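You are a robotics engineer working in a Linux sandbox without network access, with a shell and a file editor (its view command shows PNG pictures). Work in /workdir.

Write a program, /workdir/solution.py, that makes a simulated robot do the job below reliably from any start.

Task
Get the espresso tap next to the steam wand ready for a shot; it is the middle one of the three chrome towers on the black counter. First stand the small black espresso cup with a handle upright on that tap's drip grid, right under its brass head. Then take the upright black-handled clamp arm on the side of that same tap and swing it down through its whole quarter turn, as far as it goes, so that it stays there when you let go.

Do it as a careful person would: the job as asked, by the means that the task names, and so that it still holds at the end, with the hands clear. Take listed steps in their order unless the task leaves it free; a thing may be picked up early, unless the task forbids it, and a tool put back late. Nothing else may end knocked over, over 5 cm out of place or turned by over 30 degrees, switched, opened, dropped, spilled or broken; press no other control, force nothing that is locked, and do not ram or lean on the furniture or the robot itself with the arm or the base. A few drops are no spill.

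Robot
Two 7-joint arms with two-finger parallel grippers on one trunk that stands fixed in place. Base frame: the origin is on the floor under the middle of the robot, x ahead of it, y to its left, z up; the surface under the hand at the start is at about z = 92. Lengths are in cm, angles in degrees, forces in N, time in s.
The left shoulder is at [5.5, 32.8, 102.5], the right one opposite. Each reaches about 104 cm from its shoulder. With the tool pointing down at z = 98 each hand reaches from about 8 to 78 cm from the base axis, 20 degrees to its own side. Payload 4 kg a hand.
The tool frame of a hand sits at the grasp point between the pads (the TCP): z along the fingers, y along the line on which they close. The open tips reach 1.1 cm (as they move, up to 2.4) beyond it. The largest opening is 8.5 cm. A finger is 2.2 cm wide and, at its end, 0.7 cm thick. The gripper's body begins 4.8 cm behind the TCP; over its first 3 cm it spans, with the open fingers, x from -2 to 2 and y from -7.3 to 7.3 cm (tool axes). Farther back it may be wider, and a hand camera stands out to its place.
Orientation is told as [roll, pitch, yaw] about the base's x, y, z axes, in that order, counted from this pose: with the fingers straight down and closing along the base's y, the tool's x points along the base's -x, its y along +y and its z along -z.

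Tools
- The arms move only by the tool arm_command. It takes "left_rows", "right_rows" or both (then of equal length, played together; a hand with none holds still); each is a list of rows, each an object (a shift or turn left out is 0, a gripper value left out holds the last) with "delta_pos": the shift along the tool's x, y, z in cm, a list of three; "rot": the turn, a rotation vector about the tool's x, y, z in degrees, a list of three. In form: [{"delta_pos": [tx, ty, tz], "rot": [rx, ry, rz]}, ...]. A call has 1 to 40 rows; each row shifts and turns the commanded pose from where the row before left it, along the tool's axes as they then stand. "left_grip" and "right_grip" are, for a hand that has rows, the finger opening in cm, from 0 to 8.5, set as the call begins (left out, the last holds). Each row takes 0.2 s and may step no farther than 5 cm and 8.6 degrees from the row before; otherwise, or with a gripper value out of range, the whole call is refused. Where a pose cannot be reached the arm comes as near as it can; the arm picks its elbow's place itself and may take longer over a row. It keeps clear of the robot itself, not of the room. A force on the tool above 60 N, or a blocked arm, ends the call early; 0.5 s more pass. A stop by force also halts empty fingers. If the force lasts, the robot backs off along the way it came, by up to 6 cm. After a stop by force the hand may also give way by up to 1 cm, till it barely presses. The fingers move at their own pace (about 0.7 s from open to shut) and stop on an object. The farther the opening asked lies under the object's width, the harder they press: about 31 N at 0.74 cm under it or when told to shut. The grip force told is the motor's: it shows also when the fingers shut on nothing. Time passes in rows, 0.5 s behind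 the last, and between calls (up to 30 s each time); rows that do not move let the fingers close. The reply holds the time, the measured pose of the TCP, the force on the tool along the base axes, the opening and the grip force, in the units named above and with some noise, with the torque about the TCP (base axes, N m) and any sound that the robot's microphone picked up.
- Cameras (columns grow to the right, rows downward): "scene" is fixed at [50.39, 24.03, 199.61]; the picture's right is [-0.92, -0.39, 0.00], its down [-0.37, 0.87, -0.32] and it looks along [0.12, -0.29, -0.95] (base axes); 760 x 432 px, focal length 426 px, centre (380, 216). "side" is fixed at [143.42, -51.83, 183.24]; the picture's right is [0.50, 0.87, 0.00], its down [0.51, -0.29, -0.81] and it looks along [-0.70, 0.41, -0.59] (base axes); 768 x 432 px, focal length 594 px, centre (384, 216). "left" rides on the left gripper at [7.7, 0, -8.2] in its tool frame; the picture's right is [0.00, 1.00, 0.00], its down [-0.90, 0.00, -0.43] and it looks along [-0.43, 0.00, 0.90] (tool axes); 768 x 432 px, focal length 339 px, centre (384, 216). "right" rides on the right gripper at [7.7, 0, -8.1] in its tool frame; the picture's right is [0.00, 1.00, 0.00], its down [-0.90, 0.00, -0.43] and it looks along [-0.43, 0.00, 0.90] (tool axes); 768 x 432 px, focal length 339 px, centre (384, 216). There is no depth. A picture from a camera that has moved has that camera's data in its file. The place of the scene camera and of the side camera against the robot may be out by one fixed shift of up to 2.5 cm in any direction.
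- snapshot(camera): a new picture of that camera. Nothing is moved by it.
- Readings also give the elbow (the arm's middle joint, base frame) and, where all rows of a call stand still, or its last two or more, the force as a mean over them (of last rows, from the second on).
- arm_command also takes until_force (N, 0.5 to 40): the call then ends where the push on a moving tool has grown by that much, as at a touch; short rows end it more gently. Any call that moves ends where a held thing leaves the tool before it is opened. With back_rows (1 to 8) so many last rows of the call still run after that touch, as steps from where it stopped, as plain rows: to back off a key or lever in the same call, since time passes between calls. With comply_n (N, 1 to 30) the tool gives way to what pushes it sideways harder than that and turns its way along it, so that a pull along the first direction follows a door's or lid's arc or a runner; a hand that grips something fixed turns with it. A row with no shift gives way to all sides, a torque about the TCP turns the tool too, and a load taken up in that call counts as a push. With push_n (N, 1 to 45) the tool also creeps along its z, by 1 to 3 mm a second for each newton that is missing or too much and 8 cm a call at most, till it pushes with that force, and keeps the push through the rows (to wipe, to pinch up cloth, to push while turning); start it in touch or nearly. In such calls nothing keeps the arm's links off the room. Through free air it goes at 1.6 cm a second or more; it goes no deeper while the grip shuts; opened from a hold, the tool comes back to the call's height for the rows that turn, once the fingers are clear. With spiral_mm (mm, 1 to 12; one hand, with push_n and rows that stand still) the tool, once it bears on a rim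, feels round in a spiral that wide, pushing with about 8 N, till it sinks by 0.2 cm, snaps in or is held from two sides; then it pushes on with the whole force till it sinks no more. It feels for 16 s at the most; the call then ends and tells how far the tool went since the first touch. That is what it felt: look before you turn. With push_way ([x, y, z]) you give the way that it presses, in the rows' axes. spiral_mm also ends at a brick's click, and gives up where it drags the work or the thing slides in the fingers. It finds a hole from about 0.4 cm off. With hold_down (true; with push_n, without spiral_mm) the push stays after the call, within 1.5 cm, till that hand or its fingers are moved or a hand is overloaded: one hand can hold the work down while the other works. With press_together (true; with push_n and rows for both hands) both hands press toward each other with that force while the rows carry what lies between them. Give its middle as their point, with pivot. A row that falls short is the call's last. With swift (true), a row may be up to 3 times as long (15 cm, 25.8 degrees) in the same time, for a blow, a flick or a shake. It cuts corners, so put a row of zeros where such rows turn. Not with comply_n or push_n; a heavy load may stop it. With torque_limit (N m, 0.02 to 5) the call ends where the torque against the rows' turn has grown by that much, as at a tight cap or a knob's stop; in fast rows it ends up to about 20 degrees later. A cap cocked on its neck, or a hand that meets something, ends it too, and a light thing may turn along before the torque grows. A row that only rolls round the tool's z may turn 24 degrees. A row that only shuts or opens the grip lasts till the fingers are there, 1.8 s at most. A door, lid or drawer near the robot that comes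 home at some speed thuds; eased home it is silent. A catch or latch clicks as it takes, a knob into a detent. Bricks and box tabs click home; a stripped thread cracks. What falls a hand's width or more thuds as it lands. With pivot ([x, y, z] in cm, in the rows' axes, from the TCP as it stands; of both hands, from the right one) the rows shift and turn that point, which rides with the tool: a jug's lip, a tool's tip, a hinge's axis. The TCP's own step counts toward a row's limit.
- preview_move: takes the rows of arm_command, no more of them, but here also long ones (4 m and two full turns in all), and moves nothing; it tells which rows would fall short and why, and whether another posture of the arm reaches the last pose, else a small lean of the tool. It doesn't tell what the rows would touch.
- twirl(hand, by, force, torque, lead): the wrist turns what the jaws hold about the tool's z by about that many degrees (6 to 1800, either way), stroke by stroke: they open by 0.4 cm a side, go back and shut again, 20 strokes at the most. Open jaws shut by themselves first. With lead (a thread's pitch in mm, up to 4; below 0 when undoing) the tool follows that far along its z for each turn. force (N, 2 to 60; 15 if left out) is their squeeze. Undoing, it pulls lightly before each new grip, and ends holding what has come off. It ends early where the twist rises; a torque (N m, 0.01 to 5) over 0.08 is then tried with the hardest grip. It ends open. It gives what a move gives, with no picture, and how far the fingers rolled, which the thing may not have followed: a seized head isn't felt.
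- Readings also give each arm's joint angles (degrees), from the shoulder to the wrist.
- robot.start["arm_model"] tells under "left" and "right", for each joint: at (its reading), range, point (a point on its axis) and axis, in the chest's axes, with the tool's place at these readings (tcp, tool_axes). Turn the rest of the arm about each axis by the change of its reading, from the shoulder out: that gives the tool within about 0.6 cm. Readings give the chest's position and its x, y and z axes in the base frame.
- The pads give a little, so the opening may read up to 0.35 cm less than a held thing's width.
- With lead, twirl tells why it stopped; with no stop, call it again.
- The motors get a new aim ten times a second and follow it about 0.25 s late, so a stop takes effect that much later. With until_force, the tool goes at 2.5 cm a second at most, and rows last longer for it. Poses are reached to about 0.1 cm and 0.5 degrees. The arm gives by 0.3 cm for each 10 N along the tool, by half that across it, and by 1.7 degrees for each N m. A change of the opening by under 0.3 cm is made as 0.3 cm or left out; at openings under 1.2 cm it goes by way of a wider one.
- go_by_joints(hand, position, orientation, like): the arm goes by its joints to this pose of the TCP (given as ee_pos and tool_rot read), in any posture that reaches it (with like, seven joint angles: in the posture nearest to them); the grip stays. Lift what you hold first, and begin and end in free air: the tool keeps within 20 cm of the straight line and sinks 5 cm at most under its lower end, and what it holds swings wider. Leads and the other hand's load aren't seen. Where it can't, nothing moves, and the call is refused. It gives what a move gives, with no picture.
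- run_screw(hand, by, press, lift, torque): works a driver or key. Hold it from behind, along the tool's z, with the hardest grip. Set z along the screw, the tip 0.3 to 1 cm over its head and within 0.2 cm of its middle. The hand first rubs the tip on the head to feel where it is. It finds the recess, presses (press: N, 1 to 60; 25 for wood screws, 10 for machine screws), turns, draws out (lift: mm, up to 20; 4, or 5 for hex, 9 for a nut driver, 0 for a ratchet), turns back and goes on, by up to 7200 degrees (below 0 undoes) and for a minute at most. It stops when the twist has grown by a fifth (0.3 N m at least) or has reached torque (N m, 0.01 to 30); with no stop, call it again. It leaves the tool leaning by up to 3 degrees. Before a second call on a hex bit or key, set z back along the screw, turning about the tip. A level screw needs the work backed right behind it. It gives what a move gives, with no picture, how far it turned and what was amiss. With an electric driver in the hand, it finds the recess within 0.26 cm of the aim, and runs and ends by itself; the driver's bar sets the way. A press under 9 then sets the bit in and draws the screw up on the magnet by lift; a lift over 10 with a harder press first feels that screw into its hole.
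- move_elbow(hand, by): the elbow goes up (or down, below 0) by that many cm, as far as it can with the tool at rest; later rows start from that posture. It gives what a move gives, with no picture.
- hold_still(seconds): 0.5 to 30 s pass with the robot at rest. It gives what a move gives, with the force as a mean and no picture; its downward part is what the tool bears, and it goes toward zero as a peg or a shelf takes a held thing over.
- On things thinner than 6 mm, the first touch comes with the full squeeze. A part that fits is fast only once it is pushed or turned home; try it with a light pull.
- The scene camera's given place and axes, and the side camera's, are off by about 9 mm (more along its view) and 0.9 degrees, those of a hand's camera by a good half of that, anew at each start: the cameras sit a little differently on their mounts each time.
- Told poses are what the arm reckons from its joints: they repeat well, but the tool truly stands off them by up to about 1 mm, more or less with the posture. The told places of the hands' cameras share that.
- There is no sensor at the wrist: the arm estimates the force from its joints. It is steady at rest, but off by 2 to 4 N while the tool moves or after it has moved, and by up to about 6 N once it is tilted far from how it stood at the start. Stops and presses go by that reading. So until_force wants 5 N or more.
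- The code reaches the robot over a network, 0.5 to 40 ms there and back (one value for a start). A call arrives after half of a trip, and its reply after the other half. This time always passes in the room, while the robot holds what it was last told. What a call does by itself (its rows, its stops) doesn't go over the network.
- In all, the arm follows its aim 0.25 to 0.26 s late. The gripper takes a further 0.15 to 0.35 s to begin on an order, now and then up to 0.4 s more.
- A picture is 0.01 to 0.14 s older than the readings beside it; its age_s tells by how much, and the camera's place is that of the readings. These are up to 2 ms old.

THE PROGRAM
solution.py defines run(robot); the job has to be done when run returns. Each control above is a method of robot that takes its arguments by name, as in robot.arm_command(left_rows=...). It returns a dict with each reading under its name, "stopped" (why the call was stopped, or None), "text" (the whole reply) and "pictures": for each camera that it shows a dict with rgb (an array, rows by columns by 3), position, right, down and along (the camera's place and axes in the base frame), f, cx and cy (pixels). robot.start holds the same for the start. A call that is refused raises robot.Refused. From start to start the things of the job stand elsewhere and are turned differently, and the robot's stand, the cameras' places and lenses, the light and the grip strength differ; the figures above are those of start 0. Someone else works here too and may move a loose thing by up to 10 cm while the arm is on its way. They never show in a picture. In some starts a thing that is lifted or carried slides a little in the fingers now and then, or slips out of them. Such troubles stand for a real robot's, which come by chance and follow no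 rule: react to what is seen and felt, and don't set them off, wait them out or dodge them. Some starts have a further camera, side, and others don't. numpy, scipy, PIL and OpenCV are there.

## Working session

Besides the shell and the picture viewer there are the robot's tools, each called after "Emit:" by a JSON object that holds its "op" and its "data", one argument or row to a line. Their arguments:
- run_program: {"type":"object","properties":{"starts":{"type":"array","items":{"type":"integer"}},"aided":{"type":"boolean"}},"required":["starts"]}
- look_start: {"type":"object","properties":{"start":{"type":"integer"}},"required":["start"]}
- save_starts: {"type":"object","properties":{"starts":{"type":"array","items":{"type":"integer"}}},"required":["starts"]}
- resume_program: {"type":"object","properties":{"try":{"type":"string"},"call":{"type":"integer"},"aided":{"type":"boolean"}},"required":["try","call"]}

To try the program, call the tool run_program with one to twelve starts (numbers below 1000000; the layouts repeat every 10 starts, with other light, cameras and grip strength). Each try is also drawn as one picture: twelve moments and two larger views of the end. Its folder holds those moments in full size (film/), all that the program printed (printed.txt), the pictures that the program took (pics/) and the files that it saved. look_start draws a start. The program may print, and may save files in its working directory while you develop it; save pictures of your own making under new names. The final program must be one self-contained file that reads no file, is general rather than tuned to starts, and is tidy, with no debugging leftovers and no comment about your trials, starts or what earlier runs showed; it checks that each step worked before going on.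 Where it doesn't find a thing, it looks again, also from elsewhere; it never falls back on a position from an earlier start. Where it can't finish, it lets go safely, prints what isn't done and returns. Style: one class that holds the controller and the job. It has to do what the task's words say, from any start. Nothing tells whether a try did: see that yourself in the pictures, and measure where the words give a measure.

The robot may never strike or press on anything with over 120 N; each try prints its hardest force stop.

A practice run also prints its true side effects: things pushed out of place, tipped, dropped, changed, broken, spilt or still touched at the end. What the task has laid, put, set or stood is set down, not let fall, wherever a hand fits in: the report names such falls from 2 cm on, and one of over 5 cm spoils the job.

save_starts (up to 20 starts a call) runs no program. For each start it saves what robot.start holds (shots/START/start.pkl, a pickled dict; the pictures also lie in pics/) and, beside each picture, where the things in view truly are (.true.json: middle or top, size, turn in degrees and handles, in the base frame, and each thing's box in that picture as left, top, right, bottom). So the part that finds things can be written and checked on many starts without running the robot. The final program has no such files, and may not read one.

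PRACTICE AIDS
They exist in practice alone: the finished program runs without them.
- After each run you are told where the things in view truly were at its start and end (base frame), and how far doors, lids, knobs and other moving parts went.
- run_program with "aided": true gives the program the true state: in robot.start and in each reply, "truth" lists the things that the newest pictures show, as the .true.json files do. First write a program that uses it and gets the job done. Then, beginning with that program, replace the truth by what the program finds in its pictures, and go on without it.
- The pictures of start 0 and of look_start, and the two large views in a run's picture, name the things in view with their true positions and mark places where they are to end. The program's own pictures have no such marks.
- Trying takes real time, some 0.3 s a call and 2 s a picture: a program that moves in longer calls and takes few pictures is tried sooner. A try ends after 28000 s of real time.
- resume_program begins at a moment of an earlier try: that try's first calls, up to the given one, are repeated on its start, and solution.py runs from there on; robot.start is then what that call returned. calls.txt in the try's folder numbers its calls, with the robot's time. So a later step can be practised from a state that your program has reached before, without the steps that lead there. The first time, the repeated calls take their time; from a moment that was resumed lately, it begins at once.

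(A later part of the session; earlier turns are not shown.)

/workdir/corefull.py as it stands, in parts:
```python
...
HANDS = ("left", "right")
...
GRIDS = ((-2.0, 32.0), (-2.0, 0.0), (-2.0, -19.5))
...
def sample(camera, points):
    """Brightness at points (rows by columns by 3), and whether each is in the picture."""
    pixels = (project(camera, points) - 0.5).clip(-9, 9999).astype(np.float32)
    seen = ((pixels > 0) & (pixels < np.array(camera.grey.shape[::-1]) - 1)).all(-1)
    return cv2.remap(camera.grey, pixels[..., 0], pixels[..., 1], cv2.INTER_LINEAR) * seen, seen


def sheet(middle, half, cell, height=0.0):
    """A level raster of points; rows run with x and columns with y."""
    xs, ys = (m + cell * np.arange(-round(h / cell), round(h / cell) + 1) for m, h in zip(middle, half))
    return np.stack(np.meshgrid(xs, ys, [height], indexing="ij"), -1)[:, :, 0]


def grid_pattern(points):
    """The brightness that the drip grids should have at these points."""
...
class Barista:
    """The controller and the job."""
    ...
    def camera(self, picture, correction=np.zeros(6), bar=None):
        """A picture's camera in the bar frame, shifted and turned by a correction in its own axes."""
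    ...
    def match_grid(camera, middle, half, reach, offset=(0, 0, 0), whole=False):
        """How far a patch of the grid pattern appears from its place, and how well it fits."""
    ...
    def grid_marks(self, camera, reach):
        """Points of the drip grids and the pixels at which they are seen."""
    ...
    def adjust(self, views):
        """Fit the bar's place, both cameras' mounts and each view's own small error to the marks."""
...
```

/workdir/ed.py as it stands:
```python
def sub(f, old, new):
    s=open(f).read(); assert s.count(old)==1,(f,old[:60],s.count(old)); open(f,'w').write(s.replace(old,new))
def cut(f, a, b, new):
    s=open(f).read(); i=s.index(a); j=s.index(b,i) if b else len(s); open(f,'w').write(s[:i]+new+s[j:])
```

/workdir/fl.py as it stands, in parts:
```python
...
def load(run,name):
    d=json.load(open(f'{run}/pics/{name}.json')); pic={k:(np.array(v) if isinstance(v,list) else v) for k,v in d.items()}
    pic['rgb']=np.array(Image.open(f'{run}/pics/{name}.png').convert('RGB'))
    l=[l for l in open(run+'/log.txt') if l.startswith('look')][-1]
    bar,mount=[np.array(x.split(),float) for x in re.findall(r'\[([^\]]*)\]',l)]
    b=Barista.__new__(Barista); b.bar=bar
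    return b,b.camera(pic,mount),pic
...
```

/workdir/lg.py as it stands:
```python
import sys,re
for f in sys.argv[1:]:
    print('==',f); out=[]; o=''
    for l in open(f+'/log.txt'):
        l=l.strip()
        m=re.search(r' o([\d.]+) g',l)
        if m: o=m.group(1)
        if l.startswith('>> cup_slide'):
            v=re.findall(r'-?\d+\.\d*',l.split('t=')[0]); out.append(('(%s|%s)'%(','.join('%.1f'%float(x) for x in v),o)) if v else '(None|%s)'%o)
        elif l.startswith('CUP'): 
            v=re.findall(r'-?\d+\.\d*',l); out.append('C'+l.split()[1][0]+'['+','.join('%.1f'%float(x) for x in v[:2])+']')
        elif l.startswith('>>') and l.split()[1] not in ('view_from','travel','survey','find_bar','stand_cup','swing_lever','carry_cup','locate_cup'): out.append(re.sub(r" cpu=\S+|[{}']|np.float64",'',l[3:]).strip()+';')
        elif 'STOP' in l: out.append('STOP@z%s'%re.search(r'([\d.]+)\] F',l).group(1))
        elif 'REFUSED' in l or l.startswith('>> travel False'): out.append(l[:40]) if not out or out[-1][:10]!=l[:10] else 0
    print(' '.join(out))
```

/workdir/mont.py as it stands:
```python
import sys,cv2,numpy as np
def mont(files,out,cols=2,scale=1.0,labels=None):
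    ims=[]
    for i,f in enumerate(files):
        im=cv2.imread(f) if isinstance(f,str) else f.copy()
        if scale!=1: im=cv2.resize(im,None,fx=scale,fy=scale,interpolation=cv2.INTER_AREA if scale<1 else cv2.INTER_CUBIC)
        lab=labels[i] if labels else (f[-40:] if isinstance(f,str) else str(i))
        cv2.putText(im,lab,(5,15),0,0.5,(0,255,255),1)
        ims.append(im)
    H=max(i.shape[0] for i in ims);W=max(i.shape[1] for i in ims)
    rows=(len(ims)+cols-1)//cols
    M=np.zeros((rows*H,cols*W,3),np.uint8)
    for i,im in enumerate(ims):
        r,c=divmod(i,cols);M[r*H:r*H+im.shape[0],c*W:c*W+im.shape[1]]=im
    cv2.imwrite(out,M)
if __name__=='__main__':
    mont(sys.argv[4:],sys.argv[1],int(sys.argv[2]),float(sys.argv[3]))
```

Emit:
{"op": "run_program", "data": {
  "starts": [24,25,28,29,20,21]
}}

```text
start 24: the program ran to its end; ended at 160 s after 105 calls; force stops 0; side effects: none; picture: runs/012_start24/film.png
truly, at the start (base frame, cm): espresso cup middle [63.9, 11.8, 95.1], turned 173.0 degrees; right espresso tap drip tray top [68.0, -23.5, 92.3], turned -90.0 degrees; right espresso tap clamp lever middle [69.6, -29.7, 119.4], turned to 0.0 degrees (shut 0.0, open 85.0); espresso grinder double dose key middle [40.6, 43.5, 111.5], slid to -0.0 (shut 0.0, open 0.4); espresso grinder hopper gate middle [49.1, 47.0, 124.0], slid to 0.0 (shut 0.0, open 3.0); portafilter middle [51.5, 30.0, 93.6], turned -90.0 degrees; right espresso tap paddle middle [64.1, -23.5, 122.1], turned to 0.0 degrees (shut 0.0, open 50.0); portafilter middle [61.8, -23.5, 106.1], turned -90.0 degrees; right espresso tap shower head middle [68.0, -23.5, 113.4], slid to 0.0 (shut 0.0, open 2.7); steam wand middle [68.0, -43.0, 120.5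], slid to 0.0 (shut 0.0, open 9.8); left espresso tap volume dial middle [62.2, 20.5, 93.9], turned to 60.0 degrees (shut 0.0, open 120.0); hand tamper middle [69.7, 30.5, 96.5], turned 90.0 degrees; left espresso tap paddle middle [64.1, 8.5, 122.1], turned to 0.0 degrees (shut 0.0, open 50.0); steam tower stop at dial middle [62.2, -55.0, 93.9], turned to 60.0 degrees (shut 0.0, open 120.0); right espresso tap volume dial middle [62.2, -11.5, 93.9], turned to 60.0 degrees (shut 0.0, open 120.0); left espresso tap shower head middle [68.0, 8.5, 113.4], slid to 0.0 (shut 0.0, open 2.7)
truly, at the end (base frame, cm): espresso cup middle [67.4, -22.6, 95.1], turned 109.0 degrees; right espresso tap drip tray top [68.0, -23.5, 92.3], turned -90.0 degrees; right espresso tap clamp lever middle [66.1, -29.7, 117.4], turned to 85.0 degrees (shut 0.0, open 85.0); espresso grinder double dose key middle [40.6, 43.5, 111.5], slid to -0.0 (shut 0.0, open 0.4); portafilter middle [61.8, -23.5, 106.1], turned -90.0 degrees; espresso grinder hopper gate middle [49.1, 47.0, 124.0], slid to 0.0 (shut 0.0, open 3.0); right espresso tap shower head middle [68.0, -23.5, 110.7], slid to 2.72 (shut 0.0, open 2.7); steam tower stop at dial middle [62.2, -55.0, 93.9], turned to 60.0 degrees (shut 0.0, open 120.0); right espresso tap paddle middle [64.1, -23.5, 122.1], turned to 0.0 degrees (shut 0.0, open 50.0); steam wand middle [68.0, -43.0, 120.5], slid to 0.0 (shut 0.0, open 9.8); right espresso tap volume dial middle [62.2, -11.5, 93.9], turned to 60.0 degrees (shut 0.0, open 120.0); portafilter middle [51.5, 30.0, 93.6], turned -90.0 degrees; left espresso tap volume dial middle [62.2, 20.5, 93.9], turned to 60.0 degrees (shut 0.0, open 120.0); milk jug middle [56.5, -67.8, 97.0],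 turned -140.0 degrees; hand tamper middle [69.7, 30.5, 96.5], turned 90.0 degrees; steam tower valve middle [81.6, -45.0, 121.0], turned to 0.0 degrees (shut 0.0, open 45.0)
truly, parts that move: right espresso tap clamp lever turns from 0 (shut) to 85 (open) degrees: 0 at the start, 0 to 85 on the way, 85 at the end; espresso grinder double dose key slides from 0 (shut) to 4 (open) mm: -0 at the start, -0 to -0 on the way, -0 at the end; espresso grinder hopper gate slides from 0 (shut) to 30 (open) mm: 0 at the start, 0 to 0 on the way, 0 at the end; right espresso tap paddle turns from 0 (shut) to 50 (open) degrees: 0 at the start, 0 to 0 on the way, 0 at the end; right espresso tap shower head slides from 0 (shut) to 27 (open) mm: 0 at the start, 0 to 27.2 on the way, 27.2 at the end; steam wand slides from 0 (shut) to 98 (open) mm: 0 at the start, 0 to 0 on the way, 0 at the end; left espresso tap volume dial turns from 0 (shut) to 120 (open) degrees: 60 at the start, 60 to 60 on the way, 60 at the end; left espresso tap paddle turns from 0 (shut) to 50 (open) degrees: 0 at the start, 0 to 0 on the way, 0 at the end
Done: the cup stands under the head and the clamp arm is down.

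start 25: the program ran to its end; ended at 144 s after 102 calls; force stops 0; side effects: none; picture: runs/012_start25/film.png
truly, at the start (base frame, cm): espresso cup middle [71.1, 79.2, 95.1], turned 4.0 degrees; right espresso tap drip tray top [68.0, 46.5, 92.3], turned -90.0 degrees; right espresso tap clamp lever middle [69.6, 40.3, 119.4], turned to 0.0 degrees (shut 0.0, open 85.0); steam wand cloth middle [55.5, -16.6, 92.5], its own corners [[62.6, -8.8, 92.3], [62.2, -9.0, 92.9], [62.1, -24.1, 92.8], [62.4, -23.9, 92.3]], 57% lying open
truly, at the end (base frame, cm): espresso cup middle [68.9, 45.7, 95.1], turned -40.0 degrees; right espresso tap drip tray top [68.0, 46.5, 92.3], turned -90.0 degrees; right espresso tap clamp lever middle [66.1, 40.3, 117.4], turned to 85.0 degrees (shut 0.0, open 85.0); portafilter middle [61.8, 46.5, 106.1], turned -90.0 degrees; right espresso tap shower head middle [68.0, 46.5, 110.7], slid to 2.72 (shut 0.0, open 2.7); steam tower stop at dial middle [62.2, 15.0, 93.9], turned to 60.0 degrees (shut 0.0, open 120.0); right espresso tap paddle middle [64.1, 46.5, 122.1], turned to 0.0 degrees (shut 0.0, open 50.0); steam wand middle [68.0, 27.0, 120.5], slid to 0.0 (shut 0.0, open 9.8); right espresso tap volume dial middle [62.2, 58.5, 93.9], turned to 60.0 degrees (shut 0.0, open 120.0); top bar tool drawer middle [43.5, 31.0, 73.9], slid to 0.0 (shut 0.0, open 40.6); steam wand cloth middle [55.5, -16.6, 92.5], its own corners [[62.6, -8.8, 92.3], [62.2, -9.0, 92.9], [62.1, -24.1, 92.8], [62.4, -23.9, 92.3]], 57% lying open; milk jug middle [56.5, 2.2, 97.0], turned -140.0 degrees; steam tower valve middle [81.6, 25.0, 121.0], turned to 0.0 degrees (shut 0.0, open 45.0); glass middle [91.0, 18.0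, 96.5], turned 90.0 degrees; left espresso tap clamp lever middle [69.6, 72.3, 119.4], turned to 0.0 degrees (shut 0.0, open 85.0)
truly, parts that move: right espresso tap clamp lever turns from 0 (shut) to 85 (open) degrees: 0 at the start, 0 to 85 on the way, 85 at the end; espresso grinder double dose key slides from 0 (shut) to 4 (open) mm: -0 at the start, -0 to -0 on the way, -0 at the end; knock drawer slides from 0 (shut) to 312 (open) mm: 0 at the start, 0 to 0 on the way, 0 at the end; left espresso tap volume dial turns from 0 (shut) to 120 (open) degrees: 60 at the start, 60 to 60 on the way, 60 at the end; left espresso tap shower head slides from 0 (shut) to 27 (open) mm: 0 at the start, 0 to 0 on the way, 0 at the end; left espresso tap paddle turns from 0 (shut) to 50 (open) degrees: 0 at the start, 0 to 0 on the way, 0 at the end; right espresso tap volume dial turns from 0 (shut) to 120 (open) degrees: 60 at the start, 60 to 60 on the way, 60 at the end; left espresso tap clamp lever turns from 0 (shut) to 85 (open) degrees: 0 at the start, 0 to 0 on the way, 0 at the end
Done: the cup stands under the head and the clamp arm is down.

start 28: the program ran to its end; ended at 232 s after 143 calls; force stops 0; side effects: none; picture: runs/012_start28/film.png
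truly, at the start (base frame, cm): espresso cup middle [73.5, 59.5, 95.1], turned -8.0 degrees; right espresso tap drip tray top [78.0, 26.5, 92.3], turned -90.0 degrees; right espresso tap clamp lever middle [79.6, 20.3, 119.4], turned to 0.0 degrees (shut 0.0, open 85.0); steam wand cloth middle [65.5, -36.6, 92.5], its own corners [[72.6, -28.8, 92.3], [72.2, -29.0, 92.9], [72.1, -44.1, 92.8], [72.4, -43.9, 92.3]], 57% lying open; portafilter middle [42.2, 80.0, 93.6], turned -90.0 degrees; milk jug middle [66.5, -17.8, 97.0], turned -140.0 degrees; espresso grinder double dose key middle [50.6, 93.5, 111.5], slid to -0.0 (shut 0.0, open 0.4)
truly, at the end (base frame, cm): espresso cup middle [79.1, 26.0, 95.1], turned 8.0 degrees; right espresso tap drip tray top [78.0, 26.5, 92.3], turned -90.0 degrees; right espresso tap clamp lever middle [76.1, 20.3, 117.4], turned to 85.0 degrees (shut 0.0, open 85.0); portafilter middle [71.8, 26.5, 106.1], turned -90.0 degrees; right espresso tap shower head middle [78.0, 26.5, 110.7], slid to 2.72 (shut 0.0, open 2.7); right espresso tap volume dial middle [72.2, 38.5, 93.9], turned to 60.0 degrees (shut 0.0, open 120.0); right espresso tap paddle middle [74.1, 26.5, 122.1], turned to 0.0 degrees (shut 0.0, open 50.0); steam tower stop at dial middle [72.2, -5.0, 93.9], turned to 60.0 degrees (shut 0.0, open 120.0); steam wand middle [78.0, 7.0, 120.5], slid to 0.0 (shut 0.0, open 9.8); top bar tool drawer middle [53.5, 11.0, 73.9], slid to 0.0 (shut 0.0, open 40.6); steam wand cloth middle [65.5, -36.6, 92.5], its own corners [[72.6, -28.8, 92.3], [72.2, -29.0, 92.9], [72.1, -44.1, 92.8], [72.4, -43.9, 92.3]], 57% lying open; milk jug middle [66.5, -17.8, 97.0], turned -140.0 degrees; steam tower valve middle [91.6,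 5.0, 121.0], turned to 0.0 degrees (shut 0.0, open 45.0); left espresso tap clamp lever middle [79.6, 52.3, 119.4], turned to 0.0 degrees (shut 0.0, open 85.0)
truly, parts that move: right espresso tap clamp lever turns from 0 (shut) to 85 (open) degrees: 0 at the start, 0 to 85 on the way, 85 at the end; espresso grinder double dose key slides from 0 (shut) to 4 (open) mm: -0 at the start, -0 to -0 on the way, -0 at the end; left espresso tap paddle turns from 0 (shut) to 50 (open) degrees: 0 at the start, 0 to 0 on the way, 0 at the end; left espresso tap shower head slides from 0 (shut) to 27 (open) mm: 0 at the start, 0 to 0 on the way, 0 at the end; left espresso tap clamp lever turns from 0 (shut) to 85 (open) degrees: 0 at the start, 0 to 0 on the way, 0 at the end; espresso grinder hopper gate slides from 0 (shut) to 30 (open) mm: 0 at the start, 0 to 0 on the way, 0 at the end; espresso grinder single dose key slides from 0 (shut) to 4 (open) mm: -0 at the start, -0 to -0 on the way, -0 at the end; right espresso tap paddle turns from 0 (shut) to 50 (open) degrees: 0 at the start, 0 to 0 on the way, 0 at the end
Done: the cup stands under the head and the clamp arm is down.

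start 29: the program ran to its end; ended at 159 s after 108 calls; force stops 0; side effects: none; picture: runs/012_start29/film.png
truly, at the start (base frame, cm): espresso cup middle [73.0, -3.6, 95.1], turned 48.0 degrees; right espresso tap drip tray top [73.0, -38.5, 92.3], turned -90.0 degrees; right espresso tap clamp lever middle [74.6, -44.7, 119.4], turned to 0.0 degrees (shut 0.0, open 85.0); espresso grinder single dose key middle [45.6, 35.5, 111.5], slid to -0.0 (shut 0.0, open 0.4); espresso grinder double dose key middle [45.6, 28.5, 111.5], slid to -0.0 (shut 0.0, open 0.4); espresso grinder hopper gate middle [54.1, 32.0, 124.0], slid to 0.0 (shut 0.0, open 3.0); portafilter middle [52.8, 18.7, 93.6], turned -90.0 degrees; right espresso tap paddle middle [69.1, -38.5, 122.1], turned to 0.0 degrees (shut 0.0, open 50.0); portafilter middle [66.8, -38.5, 106.1], turned -90.0 degrees; right espresso tap shower head middle [73.0, -38.5, 113.4], slid to 0.0 (shut 0.0, open 2.7); right espresso tap volume dial middle [67.2, -26.5, 93.9], turned to 60.0 degrees (shut 0.0, open 120.0); jug rinser star plate middle [12.0, 58.0, 94.3], slid to -0.0 (shut 0.0, open 0.7); hand tamper middle [71.0, 19.2, 96.5], turned 90.0 degrees; left espresso tap paddle middle [69.1, -6.5, 122.1], turned to 0.0 degrees (shut 0.0, open 50.0); left espresso tap clamp lever middle [74.6, -12.7, 119.4], turned to 0.0 degrees (shut 0.0, open 85.0); steam wand middle [73.0, -58.0, 120.5], slid to 0.0 (shut 0.0, open 9.8)
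truly, at the end (base frame, cm): espresso cup middle [74.0, -38.7, 95.1], turned -6.0 degrees; right espresso tap drip tray top [73.0, -38.5, 92.3], turned -90.0 degrees; right espresso tap clamp lever middle [71.1, -44.7, 117.4], turned to 85.0 degrees (shut 0.0, open 85.0); espresso grinder single dose key middle [45.6, 35.5, 111.5], slid to -0.0 (shut 0.0, open 0.4); espresso grinder double dose key middle [45.6, 28.5, 111.5], slid to -0.0 (shut 0.0, open 0.4); portafilter middle [66.8, -38.5, 106.1], turned -90.0 degrees; espresso grinder hopper gate middle [54.1, 32.0, 124.0], slid to 0.0 (shut 0.0, open 3.0); right espresso tap shower head middle [73.0, -38.5, 110.7], slid to 2.72 (shut 0.0, open 2.7); right espresso tap volume dial middle [67.2, -26.5, 93.9], turned to 60.0 degrees (shut 0.0, open 120.0); right espresso tap paddle middle [69.1, -38.5, 122.1], turned to 0.0 degrees (shut 0.0, open 50.0); steam tower stop at dial middle [67.2, -70.0, 93.9], turned to 60.0 degrees (shut 0.0, open 120.0); steam wand middle [73.0, -58.0, 120.5], slid to 0.0 (shut 0.0, open 9.8); portafilter middle [52.8, 18.7, 93.6], turned -90.0 degrees; milk jug middle [61.5, -82.8, 97.0], turned -140.0 degrees; steam tower valve middle [86.6, -60.0, 121.0], turned to 0.0 degrees (shut 0.0, open 45.0); jug rinser star plate middle [12.0, 58.0, 94.3], slid to -0.0 (shut 0.0, open 0.7)
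truly, parts that move: right espresso tap clamp lever turns from 0 (shut) to 85 (open) degrees: 0 at the start, 0 to 85 on the way, 85 at the end; espresso grinder single dose key slides from 0 (shut) to 4 (open) mm: -0 at the start, -0 to -0 on the way, -0 at the end; espresso grinder double dose key slides from 0 (shut) to 4 (open) mm: -0 at the start, -0 to -0 on the way, -0 at the end; espresso grinder hopper gate slides from 0 (shut) to 30 (open) mm: 0 at the start, 0 to 0 on the way, 0 at the end; right espresso tap paddle turns from 0 (shut) to 50 (open) degrees: 0 at the start, 0 to 0 on the way, 0 at the end; right espresso tap shower head slides from 0 (shut) to 27 (open) mm: 0 at the start, 0 to 27.2 on the way, 27.2 at the end; right espresso tap volume dial turns from 0 (shut) to 120 (open) degrees: 60 at the start, 60 to 60 on the way, 60 at the end; jug rinser star plate slides from 0 (shut) to 7 (open) mm: -0 at the start, -0 to -0 on the way, -0 at the end
Done: the cup stands under the head and the clamp arm is down.

start 20: the program ran to its end; ended at 240 s after 150 calls; force stops 0; side effects: none; picture: runs/012_start20/film.png
truly, at the start (base frame, cm): espresso cup middle [73.1, 28.4, 95.1], turned -107.0 degrees; right espresso tap drip tray top [73.0, -8.5, 92.3], turned -90.0 degrees; right espresso tap clamp lever middle [74.6, -14.7, 119.4], turned to 0.0 degrees (shut 0.0, open 85.0); portafilter middle [46.2, 45.0, 93.6], turned -90.0 degrees; hand tamper middle [64.4, 45.5, 96.5], turned 90.0 degrees; left espresso tap paddle middle [69.1, 23.5, 122.1], turned to 0.0 degrees (shut 0.0, open 50.0); espresso grinder hopper gate middle [54.1, 62.0, 124.0], slid to 0.0 (shut 0.0, open 3.0); milk jug middle [61.5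, -52.8, 97.0], turned -140.0 degrees; left espresso tap volume dial middle [67.2, 35.5, 93.9], turned to 60.0 degrees (shut 0.0, open 120.0); steam tower stop at dial middle [67.2, -40.0, 93.9], turned to 60.0 degrees (shut 0.0, open 120.0); steam wand middle [73.0, -28.0, 120.5], slid to 0.0 (shut 0.0, open 9.8); left espresso tap shower head middle [73.0, 23.5, 113.4], slid to 0.0 (shut 0.0, open 2.7); left espresso tap clamp lever middle [74.6, 17.3, 119.4], turned to 0.0 degrees (shut 0.0, open 85.0); right espresso tap paddle middle [69.1, -8.5, 122.1], turned to 0.0 degrees (shut 0.0, open 50.0); portafilter middle [66.8, -8.5, 106.1], turned -90.0 degrees; right espresso tap shower head middle [73.0, -8.5, 113.4], slid to 0.0 (shut 0.0, open 2.7)
truly, at the end (base frame, cm): espresso cup middle [72.3, -8.5, 95.1], turned -180.0 degrees; right espresso tap drip tray top [73.0, -8.5, 92.3], turned -90.0 degrees; right espresso tap clamp lever middle [71.1, -14.7, 117.4], turned to 85.0 degrees (shut 0.0, open 85.0); portafilter middle [66.8, -8.5, 106.1], turned -90.0 degrees; right espresso tap shower head middle [73.0, -8.5, 110.7], slid to 2.72 (shut 0.0, open 2.7); right espresso tap paddle middle [69.1, -8.5, 122.1], turned to 0.0 degrees (shut 0.0, open 50.0); steam wand middle [73.0, -28.0, 120.5], slid to 0.0 (shut 0.0, open 9.8); portafilter middle [46.2, 45.0, 93.6], turned -90.0 degrees; right espresso tap volume dial middle [67.2, 3.5, 93.9], turned to 60.0 degrees (shut 0.0, open 120.0); hand tamper middle [64.4, 45.5, 96.5], turned 90.0 degrees; left espresso tap paddle middle [69.1, 23.5, 122.1], turned to 0.0 degrees (shut 0.0, open 50.0); steam tower valve middle [86.6, -30.0, 121.0], turned to 0.0 degrees (shut 0.0, open 45.0); espresso grinder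 hopper gate middle [54.1, 62.0, 124.0], slid to 0.0 (shut 0.0, open 3.0); left espresso tap volume dial middle [67.2, 35.5, 93.9], turned to 60.0 degrees (shut 0.0, open 120.0); left espresso tap shower head middle [73.0, 23.5, 113.4], slid to 0.0 (shut 0.0, open 2.7); milk jug middle [61.5, -52.8, 97.0], turned -140.0 degrees
truly, parts that move: right espresso tap clamp lever turns from 0 (shut) to 85 (open) degrees: 0 at the start, 0 to 85 on the way, 85 at the end; left espresso tap paddle turns from 0 (shut) to 50 (open) degrees: 0 at the start, 0 to 0 on the way, 0 at the end; espresso grinder hopper gate slides from 0 (shut) to 30 (open) mm: 0 at the start, 0 to 0 on the way, 0 at the end; left espresso tap volume dial turns from 0 (shut) to 120 (open) degrees: 60 at the start, 60 to 60 on the way, 60 at the end; steam tower stop at dial turns from 0 (shut) to 120 (open) degrees: 60 at the start, 60 to 60 on the way, 60 at the end; steam wand slides from 0 (shut) to 98 (open) mm: 0 at the start, 0 to 0 on the way, 0 at the end; left espresso tap shower head slides from 0 (shut) to 27 (open) mm: 0 at the start, 0 to 0 on the way, 0 at the end; left espresso tap clamp lever turns from 0 (shut) to 85 (open) degrees: 0 at the start, 0 to 0 on the way, 0 at the end
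Done: the cup stands under the head and the clamp arm is down.

start 21: the program ran to its end; ended at 170 s after 114 calls; force stops 0; side effects: none; picture: runs/012_start21/film.png
truly, at the start (base frame, cm): espresso cup middle [72.9, 58.7, 95.1], turned -142.0 degrees; right espresso tap drip tray top [73.0, 21.5, 92.3], turned -90.0 degrees; right espresso tap clamp lever middle [74.6, 15.3, 119.4], turned to 0.0 degrees (shut 0.0, open 85.0); steam wand cloth middle [60.5, -41.6, 92.5], its own corners [[67.6, -33.8, 92.3], [67.2, -34.0, 92.9], [67.1, -49.1, 92.8], [67.4, -48.9, 92.3]], 57% lying open; milk jug middle [61.5, -22.8, 97.0], turned -140.0 degrees; portafilter middle [41.5, 75.0, 93.6], turned -90.0 degrees; espresso grinder double dose key middle [45.6, 88.5, 111.5], slid to -0.0 (shut 0.0, open 0.4); steam tower stop at dial middle [67.2, -10.0, 93.9], turned to 60.0 degrees (shut 0.0, open 120.0); saucer middle [76.0, -31.0, 95.5], turned 101.0 degrees; saucer middle [76.0, -31.0, 94.9], turned 65.0 degrees; saucer middle [76.0, -31.0, 94.2], turned 92.0 degrees; saucer middle [76.0, -31.0, 93.6], turned 111.0 degrees; hand tamper middle [59.7, 75.5, 96.5], turned 90.0 degrees; saucer middle [76.0, -31.0, 93.0], turned 67.0 degrees; espresso grinder hopper gate middle [54.1, 92.0, 124.0], slid to 0.0 (shut 0.0, open 3.0)
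truly, at the end (base frame, cm): espresso cup middle [71.9, 21.6, 95.1], turned 175.0 degrees; right espresso tap drip tray top [73.0, 21.5, 92.3], turned -90.0 degrees; right espresso tap clamp lever middle [71.1, 15.3, 117.4], turned to 85.0 degrees (shut 0.0, open 85.0); portafilter middle [66.8, 21.5, 106.1], turned -90.0 degrees; right espresso tap shower head middle [73.0, 21.5, 110.7], slid to 2.72 (shut 0.0, open 2.7); right espresso tap volume dial middle [67.2, 33.5, 93.9], turned to 60.0 degrees (shut 0.0, open 120.0); right espresso tap paddle middle [69.1, 21.5, 122.1], turned to 0.0 degrees (shut 0.0, open 50.0); steam tower stop at dial middle [67.2, -10.0, 93.9], turned to 60.0 degrees (shut 0.0, open 120.0); steam wand middle [73.0, 2.0, 120.5], slid to 0.0 (shut 0.0, open 9.8); top bar tool drawer middle [48.5, 6.0, 73.9], slid to 0.0 (shut 0.0, open 40.6); steam wand cloth middle [60.5, -41.6, 92.5], its own corners [[67.6, -33.8, 92.3], [67.2, -34.0, 92.9], [67.1, -49.1, 92.8], [67.4, -48.9, 92.3]], 57% lying open; milk jug middle [61.5, -22.8, 97.0], turned -140.0 degrees; steam tower valve middle [86.6, 0.0, 121.0], turned to 0.0 degrees (shut 0.0, open 45.0); left espresso tap clamp lever middle [74.6, 47.3, 119.4], turned to 0.0 degrees (shut 0.0, open 85.0); saucer middle [76.0, -31.0, 95.5], turned 101.0 degrees; saucer middle [76.0, -31.0, 94.9], turned 65.0 degrees
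truly, parts that move: right espresso tap clamp lever turns from 0 (shut) to 85 (open) degrees: 0 at the start, 0 to 85 on the way, 85 at the end; espresso grinder double dose key slides from 0 (shut) to 4 (open) mm: -0 at the start, -0 to -0 on the way, -0 at the end; steam tower stop at dial turns from 0 (shut) to 120 (open) degrees: 60 at the start, 60 to 60 on the way, 60 at the end; espresso grinder hopper gate slides from 0 (shut) to 30 (open) mm: 0 at the start, 0 to 0 on the way, 0 at the end; left espresso tap paddle turns from 0 (shut) to 50 (open) degrees: 0 at the start, 0 to 0 on the way, 0 at the end; left espresso tap volume dial turns from 0 (shut) to 120 (open) degrees: 60 at the start, 60 to 60 on the way, 60 at the end; knock drawer slides from 0 (shut) to 312 (open) mm: 0 at the start, 0 to 0 on the way, 0 at the end; left espresso tap shower head slides from 0 (shut) to 27 (open) mm: 0 at the start, 0 to 0 on the way, 0 at the end
Done: the cup stands under the head and the clamp arm is down.
```

```bash
cd /workdir; python3 - <<'EOF'
from ed import *
sub('lg.py',"""out.append(('(%s|%s)'%(','.join('%.1f'%float(x) for x in v),o)) if v else '(None|%s)'%o)""","""out.append(('.' if max(abs(float(x)) for x in v)<0.25 else '(%s|%s)'%(','.join('%.1f'%float(x) for x in v),o)) if v else '(None|%s)'%o)""")
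sub('lg.py',"'REFUSED' in l or l.startswith('>> travel False')","'REFUSED' in l or l.startswith('>> travel False') and 'cpu=0.0' not in l")
sub('lg.py',"print(' '.join(out))","print(' '.join(out).replace('. .','..').replace('. .','..'))")
EOF
python3 lg.py runs/012_start2*
```

```text
== runs/012_start20
CT[0.5,38.0] CT[0.6,38.1] CT[0.2,38.0] plan_cup yaw: 40, hold: (9, 0.2) t=22; CT[1.1,44.3] take_cup False t=26; CT[1.0,44.3] plan_cup None t=30; plan_cup yaw: 25, hold: (9, 0.6) t=30; CF[1.0,44.3] CT[1.2,44.4] plan_cup yaw: 25, hold: (9, 1.0) t=61; CT[1.0,44.3] CT[1.1,44.4] CT[1.1,44.4] take_cup True t=78; ...... STOP@z96.79 set_down None t=97; CT[-14.1,39.5] plan_cup yaw: 30, hold: (9, 0.2) t=100; CT[-14.2,39.4] CT[-14.2,39.4] CT[-14.1,39.5] take_cup True t=114; (0.3,0.0,-0.2|6.24) (0.3,0.1,-0.2|6.24) (0.8,0.2,-1.3|6.08) STOP@z97.94 set_down None t=122; CT[-14.4,33.9] CT[-14.5,33.9] take_cup True t=127; (0.4,0.1,-0.2|6.16) (0.4,0.1,-0.2|6.16) (0.4,-0.0,-0.2|6.16) (0.5,-0.0,-0.2|6.16) (0.4,-0.1,-0.2|6.16) (0.4,-0.1,-0.2|6.16) (0.5,-0.1,-0.2|6.16) (0.5,-0.2,-0.2|6.16) (0.4,-0.2,-0.2|6.16) (0.3,-0.2,-0.2|6.16) (0.4,-0.2,-0.2|6.16) (0.4,-0.2,-0.2|6.16) (0.4,-0.2,-0.2|6.16) (0.5,-0.3,-0.3|6.16) (0.4,-0.1,-0.2|6.03) (0.4,-0.1,-0.2|6.03) STOP@z97.2 set_down None t=160; CT[0.5,-0.1] plan_lever None t=164 lever 0.0; plan_lever hold: (35, 40, 0.55) t=164 lever 0.0; plan_lever hold: (35, 40, 0.55) t=176 lever 0.0; take_lever True t=206 lever 0.0; pull_lever True t=218 lever 84.4; take_lever True t=231 lever 84.4; CT[0.4,-0.0]
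== runs/012_start21
CT[0.7,37.9] CF[0.7,37.9] CT[0.8,37.9] plan_cup yaw: 5, hold: (9, 0.2) t=44; CT[0.5,37.9] CT[0.5,37.9] CT[0.8,37.9] take_cup True t=60; ......... (0.2,0.0,-0.0|6.19) . (0.2,0.0,-0.1|6.19) .... (0.3,-0.1,-0.0|6.19) .... (0.2,-0.1,-0.1|6.19) .. STOP@z96.7 set_down None t=108; CT[0.1,-0.0] plan_lever hold: (35, 30, 0.55) t=111 lever 0.0; take_lever True t=136 lever 0.0; pull_lever True t=148 lever 84.2; take_lever True t=161 lever 84.2; CT[-0.1,-0.0]
== runs/012_start24
CT[-3.1,35.2] CT[-3.1,35.2] CT[-3.1,35.2] plan_cup yaw: 30, hold: (9, 0.2) t=41; CT[-3.0,35.2] CT[-2.9,35.3] CT[-2.9,35.2] take_cup True t=54; ........... (0.1,-0.3,0.0|6.24) (0.1,-0.3,0.0|6.24) (0.0,-0.3,0.1|6.24) (-0.0,-0.3,0.0|6.24) (0.0,-0.3,0.0|6.24) (0.0,-0.3,-0.0|6.24) . (0.1,-0.3,-0.0|6.24) (0.1,-0.4,-0.1|6.24) (0.1,-0.4,-0.1|6.24) STOP@z96.9 set_down None t=95; CT[-0.2,-0.2] plan_lever hold: (35, 40, 0.7) t=99 lever 0.0; take_lever True t=126 lever 0.0; pull_lever True t=138 lever 84.1; take_lever True t=152 lever 84.1; CT[-0.4,-0.2]
== runs/012_start25
CT[2.4,32.7] CT[2.2,32.6] CT[2.0,32.6] plan_cup yaw: 10, hold: (9, 0.2) t=23; CT[2.0,32.6] CT[2.1,32.7] CT[2.1,32.6] take_cup True t=38; ....................... STOP@z96.71 set_down None t=80; CT[0.1,-0.1] plan_lever hold: (35, 40, 0.55) t=83 lever 0.0; take_lever True t=109 lever 0.0; pull_lever True t=123 lever 84.5; take_lever True t=136 lever 84.5; CT[-0.1,-0.1]
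== runs/012_start28
CF[] CF[] CF[] CF[] CF[] CF[] CT[-6.2,33.8] plan_cup yaw: 20, hold: (9, 0.2) t=115; CT[-6.5,33.9] CT[-6.5,33.8] CT[-6.2,33.9] take_cup True t=129; (0.0,0.5,-0.1|6.24) (0.1,0.4,-0.1|6.24) (0.0,0.4,-0.1|6.24) (0.1,0.4,-0.1|6.24) (0.1,0.5,-0.1|6.24) (0.0,0.5,-0.1|6.24) (0.0,0.4,-0.1|6.24) (0.0,0.4,-0.1|6.24) (0.0,0.4,-0.1|6.24) (-0.0,0.4,-0.1|6.24) (0.0,0.5,-0.1|6.24) (0.1,0.5,-0.1|6.24) (0.0,0.5,-0.1|6.24) (0.0,0.5,-0.1|6.24) (-0.0,0.5,-0.1|6.24) (-0.0,0.5,-0.1|6.24) (-0.0,0.5,-0.1|6.24) (-0.0,0.5,-0.1|6.24) (-0.0,0.4,-0.1|6.24) (-0.1,0.4,-0.1|6.24) (-0.1,0.5,-0.1|6.24) (-0.0,0.5,-0.1|6.24) (0.1,0.6,-0.2|6.24) (0.1,0.6,-0.2|6.24) STOP@z96.93 set_down None t=177; CT[-0.1,-0.2] plan_lever hold: (35, 30, 0.55) t=180 lever 0.0; take_lever True t=197 lever 0.0; pull_lever True t=210 lever 86.5; take_lever True t=223 lever 86.5; CT[-0.2,-0.7]
== runs/012_start29
CT[-0.9,34.0] CF[-0.9,34.0] CT[-0.8,34.0] plan_cup yaw: 20, hold: (9, 0.2) t=41; CT[-1.0,34.0] CT[-0.8,34.1] CT[-0.7,34.0] take_cup True t=54; ...................... STOP@z96.72 set_down None t=95; CT[-0.1,-0.1] plan_lever hold: (35, 40, 0.7) t=98 lever 0.0; take_lever True t=124 lever 0.0; pull_lever True t=138 lever 84.8; take_lever True t=150 lever 84.8; CT[-0.3,-0.1]
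```

```bash
cd /workdir; grep -E "^look|^CUP|find_bar|view_from True" runs/012_start28/log.txt | cut -c1-150 | head -40; ls runs/012_start28/pics/*.png | head -14 | xargs -n1 basename | tr '\n' ' '
```

```text
>> find_bar None t=0 cpu=0.3 
>> view_from True t=18 cpu=0.5 
look left None NOMARKS bar [77.6  25.06 92.3   0.  ] mount [0. 0. 0. 0. 0. 0.]
CUP False None []
>> view_from True t=37 cpu=0.3 
look left None NOMARKS bar [77.6  25.06 92.3   0.  ] mount [0. 0. 0. 0. 0. 0.]
CUP False None []
>> view_from True t=53 cpu=0.3 
look left None NOMARKS bar [77.6  25.06 92.3   0.  ] mount [0. 0. 0. 0. 0. 0.]
CUP False None []
>> view_from True t=67 cpu=0.2 
look left None NOMARKS bar [77.6  25.06 92.3   0.  ] mount [0. 0. 0. 0. 0. 0.]
CUP False None []
>> view_from True t=83 cpu=0.3 
look left None NOMARKS bar [77.6  25.06 92.3   0.  ] mount [0. 0. 0. 0. 0. 0.]
CUP False None []
>> view_from True t=103 cpu=1.0 
look left ok 9 bar [77.1  25.67 92.42 -0.72] mount [-0.    0.77  0.48  0.04 -0.23  0.34]
CUP False None []
>> view_from True t=115 cpu=0.3 
look left ok NOMARKS bar [77.1  25.67 92.42 -0.72] mount [-0.    0.77  0.48  0.04 -0.23  0.34]
CUP True (array([-6.22, 33.79]), -33.0, 0.1) []
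look left ok NOMARKS bar [77.1  25.67 92.42 -0.72] mount [-0.    0.77  0.48  0.04 -0.23  0.34]
CUP True (array([-6.53, 33.85]), -33.0, 0.4) []
look left ok NOMARKS bar [77.1  25.67 92.42 -0.72] mount [-0.    0.77  0.48  0.04 -0.23  0.34]
CUP True (array([-6.54, 33.82]), -33.0, 0.6) []
look left ok NOMARKS bar [77.1  25.67 92.42 -0.72] mount [-0.    0.77  0.48  0.04 -0.23  0.34]
CUP True (array([-6.25, 33.87]), -33.0, 0.3) []
look left ok NOMARKS bar [77.1  25.67 92.42 -0.72] mount [-0.    0.77  0.48  0.04 -0.23  0.34]
CUP True (array([-0.13, -0.16]), -6.0, 0.0) []
look left ok 8 bar [78.34 26.13 92.39 -0.64] mount [0.73 0.36 1.43 0.1  0.06 0.33]
>> view_from True t=232 cpu=0.0 
look left ok 12 bar [78.02 26.13 92.36 -0.21] mount [ 0.53  0.4   1.25  0.   -0.01 -0.08]
CUP True (array([-0.22, -0.69]), 69.0, 0.1) []
000_left.png 000_right.png 000_scene.png 000_side.png 011_left.png 024_left.png 033_left.png 043_left.png 053_left.png 065_left.png 074_left.png 078_left.png 080_left.png 083_left.png 
```

```bash
cd /workdir; A=runs/012_start28/pics; python3 mont.py v/a.png 3 0.6 $A/011_left.png $A/024_left.png $A/033_left.png $A/043_left.png $A/065_left.png $A/074_left.png
```

```text
(no output)
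```

View /workdir/v/a.png

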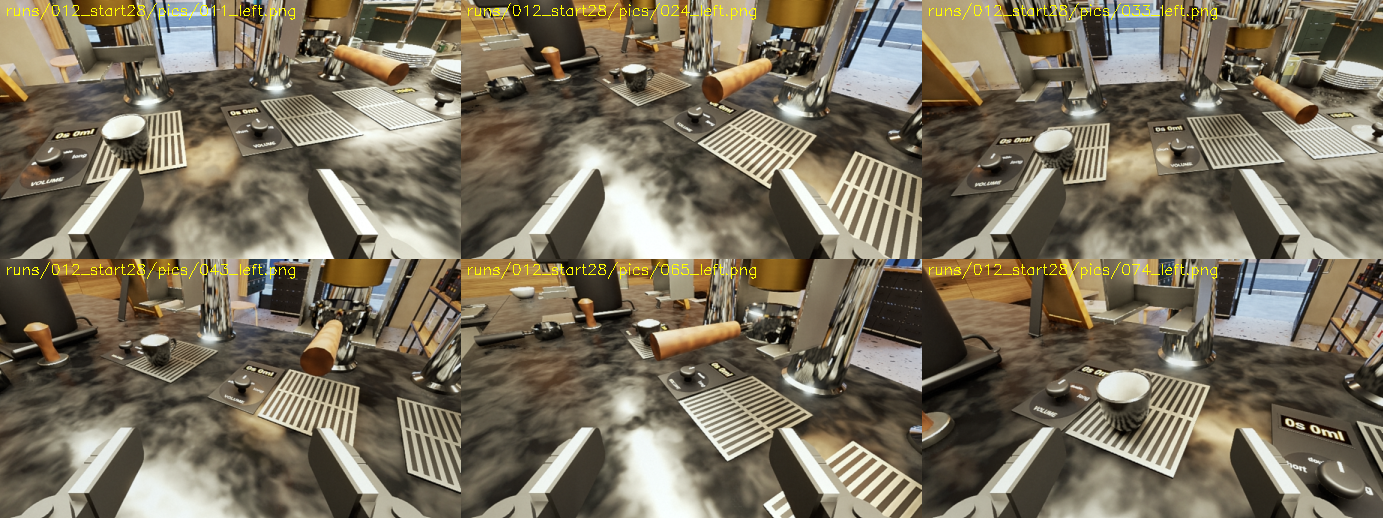

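```bash
cd /workdir; cat > rg.py <<'EOF'
from corefull import *
import json,re,sys,glob,pickle
from PIL import Image
np.set_printoptions(precision=2,suppress=True,linewidth=170)
def pic(run,name):
    d=json.load(open(f'{run}/pics/{name}.json')); p={k:(np.array(v) if isinstance(v,list) else v) for k,v in d.items()}
    p['rgb']=np.array(Image.open(f'{run}/pics/{name}.png').convert('RGB')); return p
def fresh(bar):
    b=Barista.__new__(Barista); b.bar=np.array(bar,float); b.mounts={h:np.zeros(6) for h in HANDS}; b.views=[]; return b
if __name__=='__main__':
  run='runs/012_start28'; ims=[]
  for n in ['011_left','024_left','033_left','043_left','065_left','074_left']:
    p=pic(run,n); b=fresh([77.6,25.06,92.3,0])
    c=b.camera(p); print(n,p['f'],[(np.round(o[:2],2).tolist(),round(s,2)) for o,s in (b.match_grid(c,g,(9.5,8.5),8,whole=True) for g in GRIDS)])
    v=SimpleNamespace(hand='left',picture=p,own=np.zeros(6)); v.points,v.pixels=b.grid_marks(c,8)
    print('   marks',len(v.points))
    if len(v.points)>3:
        x,e=b.adjust([v]); print('   err',round(e,2),x[:10])
    c=fresh([78,26.5,92.3,0]).camera(p); im,_=sample(c,sheet((-2,6),(12,36),0.06)); im=cv2.cvtColor(im.astype(np.uint8),cv2.COLOR_GRAY2BGR)
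    pat=grid_pattern(sheet((-2,6),(12,36),0.06))>100; e=cv2.Canny(cv2.dilate(pat.astype(np.uint8)*255,np.ones((15,15))),10,20)>0; im[e]=(0,0,255)
    ims.append(im[::-1,::-1])
  cv2.imwrite('v/a.png',cv2.resize(np.vstack([ims[0],ims[1],ims[3]]),None,fx=0.9,fy=0.9))
EOF
python3 rg.py
```

```text
011_left 339.2 [([0.81, -5.49], 0.46), ([0.57, 1.03], 0.63), ([0.44, 0.43], 0.72)]
   marks 21
   err 6.19 [84.09 21.83 92.08 -6.03  0.   -8.24 -0.99 -4.34 -0.99  3.2 ]
024_left 339.2 [([0.97, 2.63], 0.44), ([0.79, 1.29], 0.54), ([0.72, 0.61], 0.52)]
   marks 16
   err 0.35 [77.04 25.81 92.4  -0.29 -0.    0.56  0.37 -0.23 -0.08  0.11]
033_left 339.2 [([0.57, -2.24], 0.51), ([0.35, 1.19], 0.7), ([0.18, 0.69], 0.65)]
   marks 19
   err 4.04 [80.41 25.03 92.08 -4.31 -0.   -5.37 -0.98 -3.68 -0.95  2.7 ]
043_left 339.2 [([0.95, -1.92], 0.44), ([0.76, 1.13], 0.55), ([0.0, 0.0], 0.0)]
   marks 13
   err 2.6 [78.05 26.55 92.1  -5.42  0.   -2.13 -0.83 -1.6  -0.91  4.29]
065_left 339.2 [([-7.81, -0.27], 0.2), ([0.68, 1.48], 0.5), ([0.0, 0.0], 0.0)]
   marks 9
   err 0.14 [77.09 25.67 92.42 -0.65 -0.    0.75  0.47  0.   -0.24  0.35]
074_left 339.2 [([0.42, -2.78], 0.43), ([0.0, 0.0], 0.0), ([0.0, 0.0], 0.0)]
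   marks 3
```

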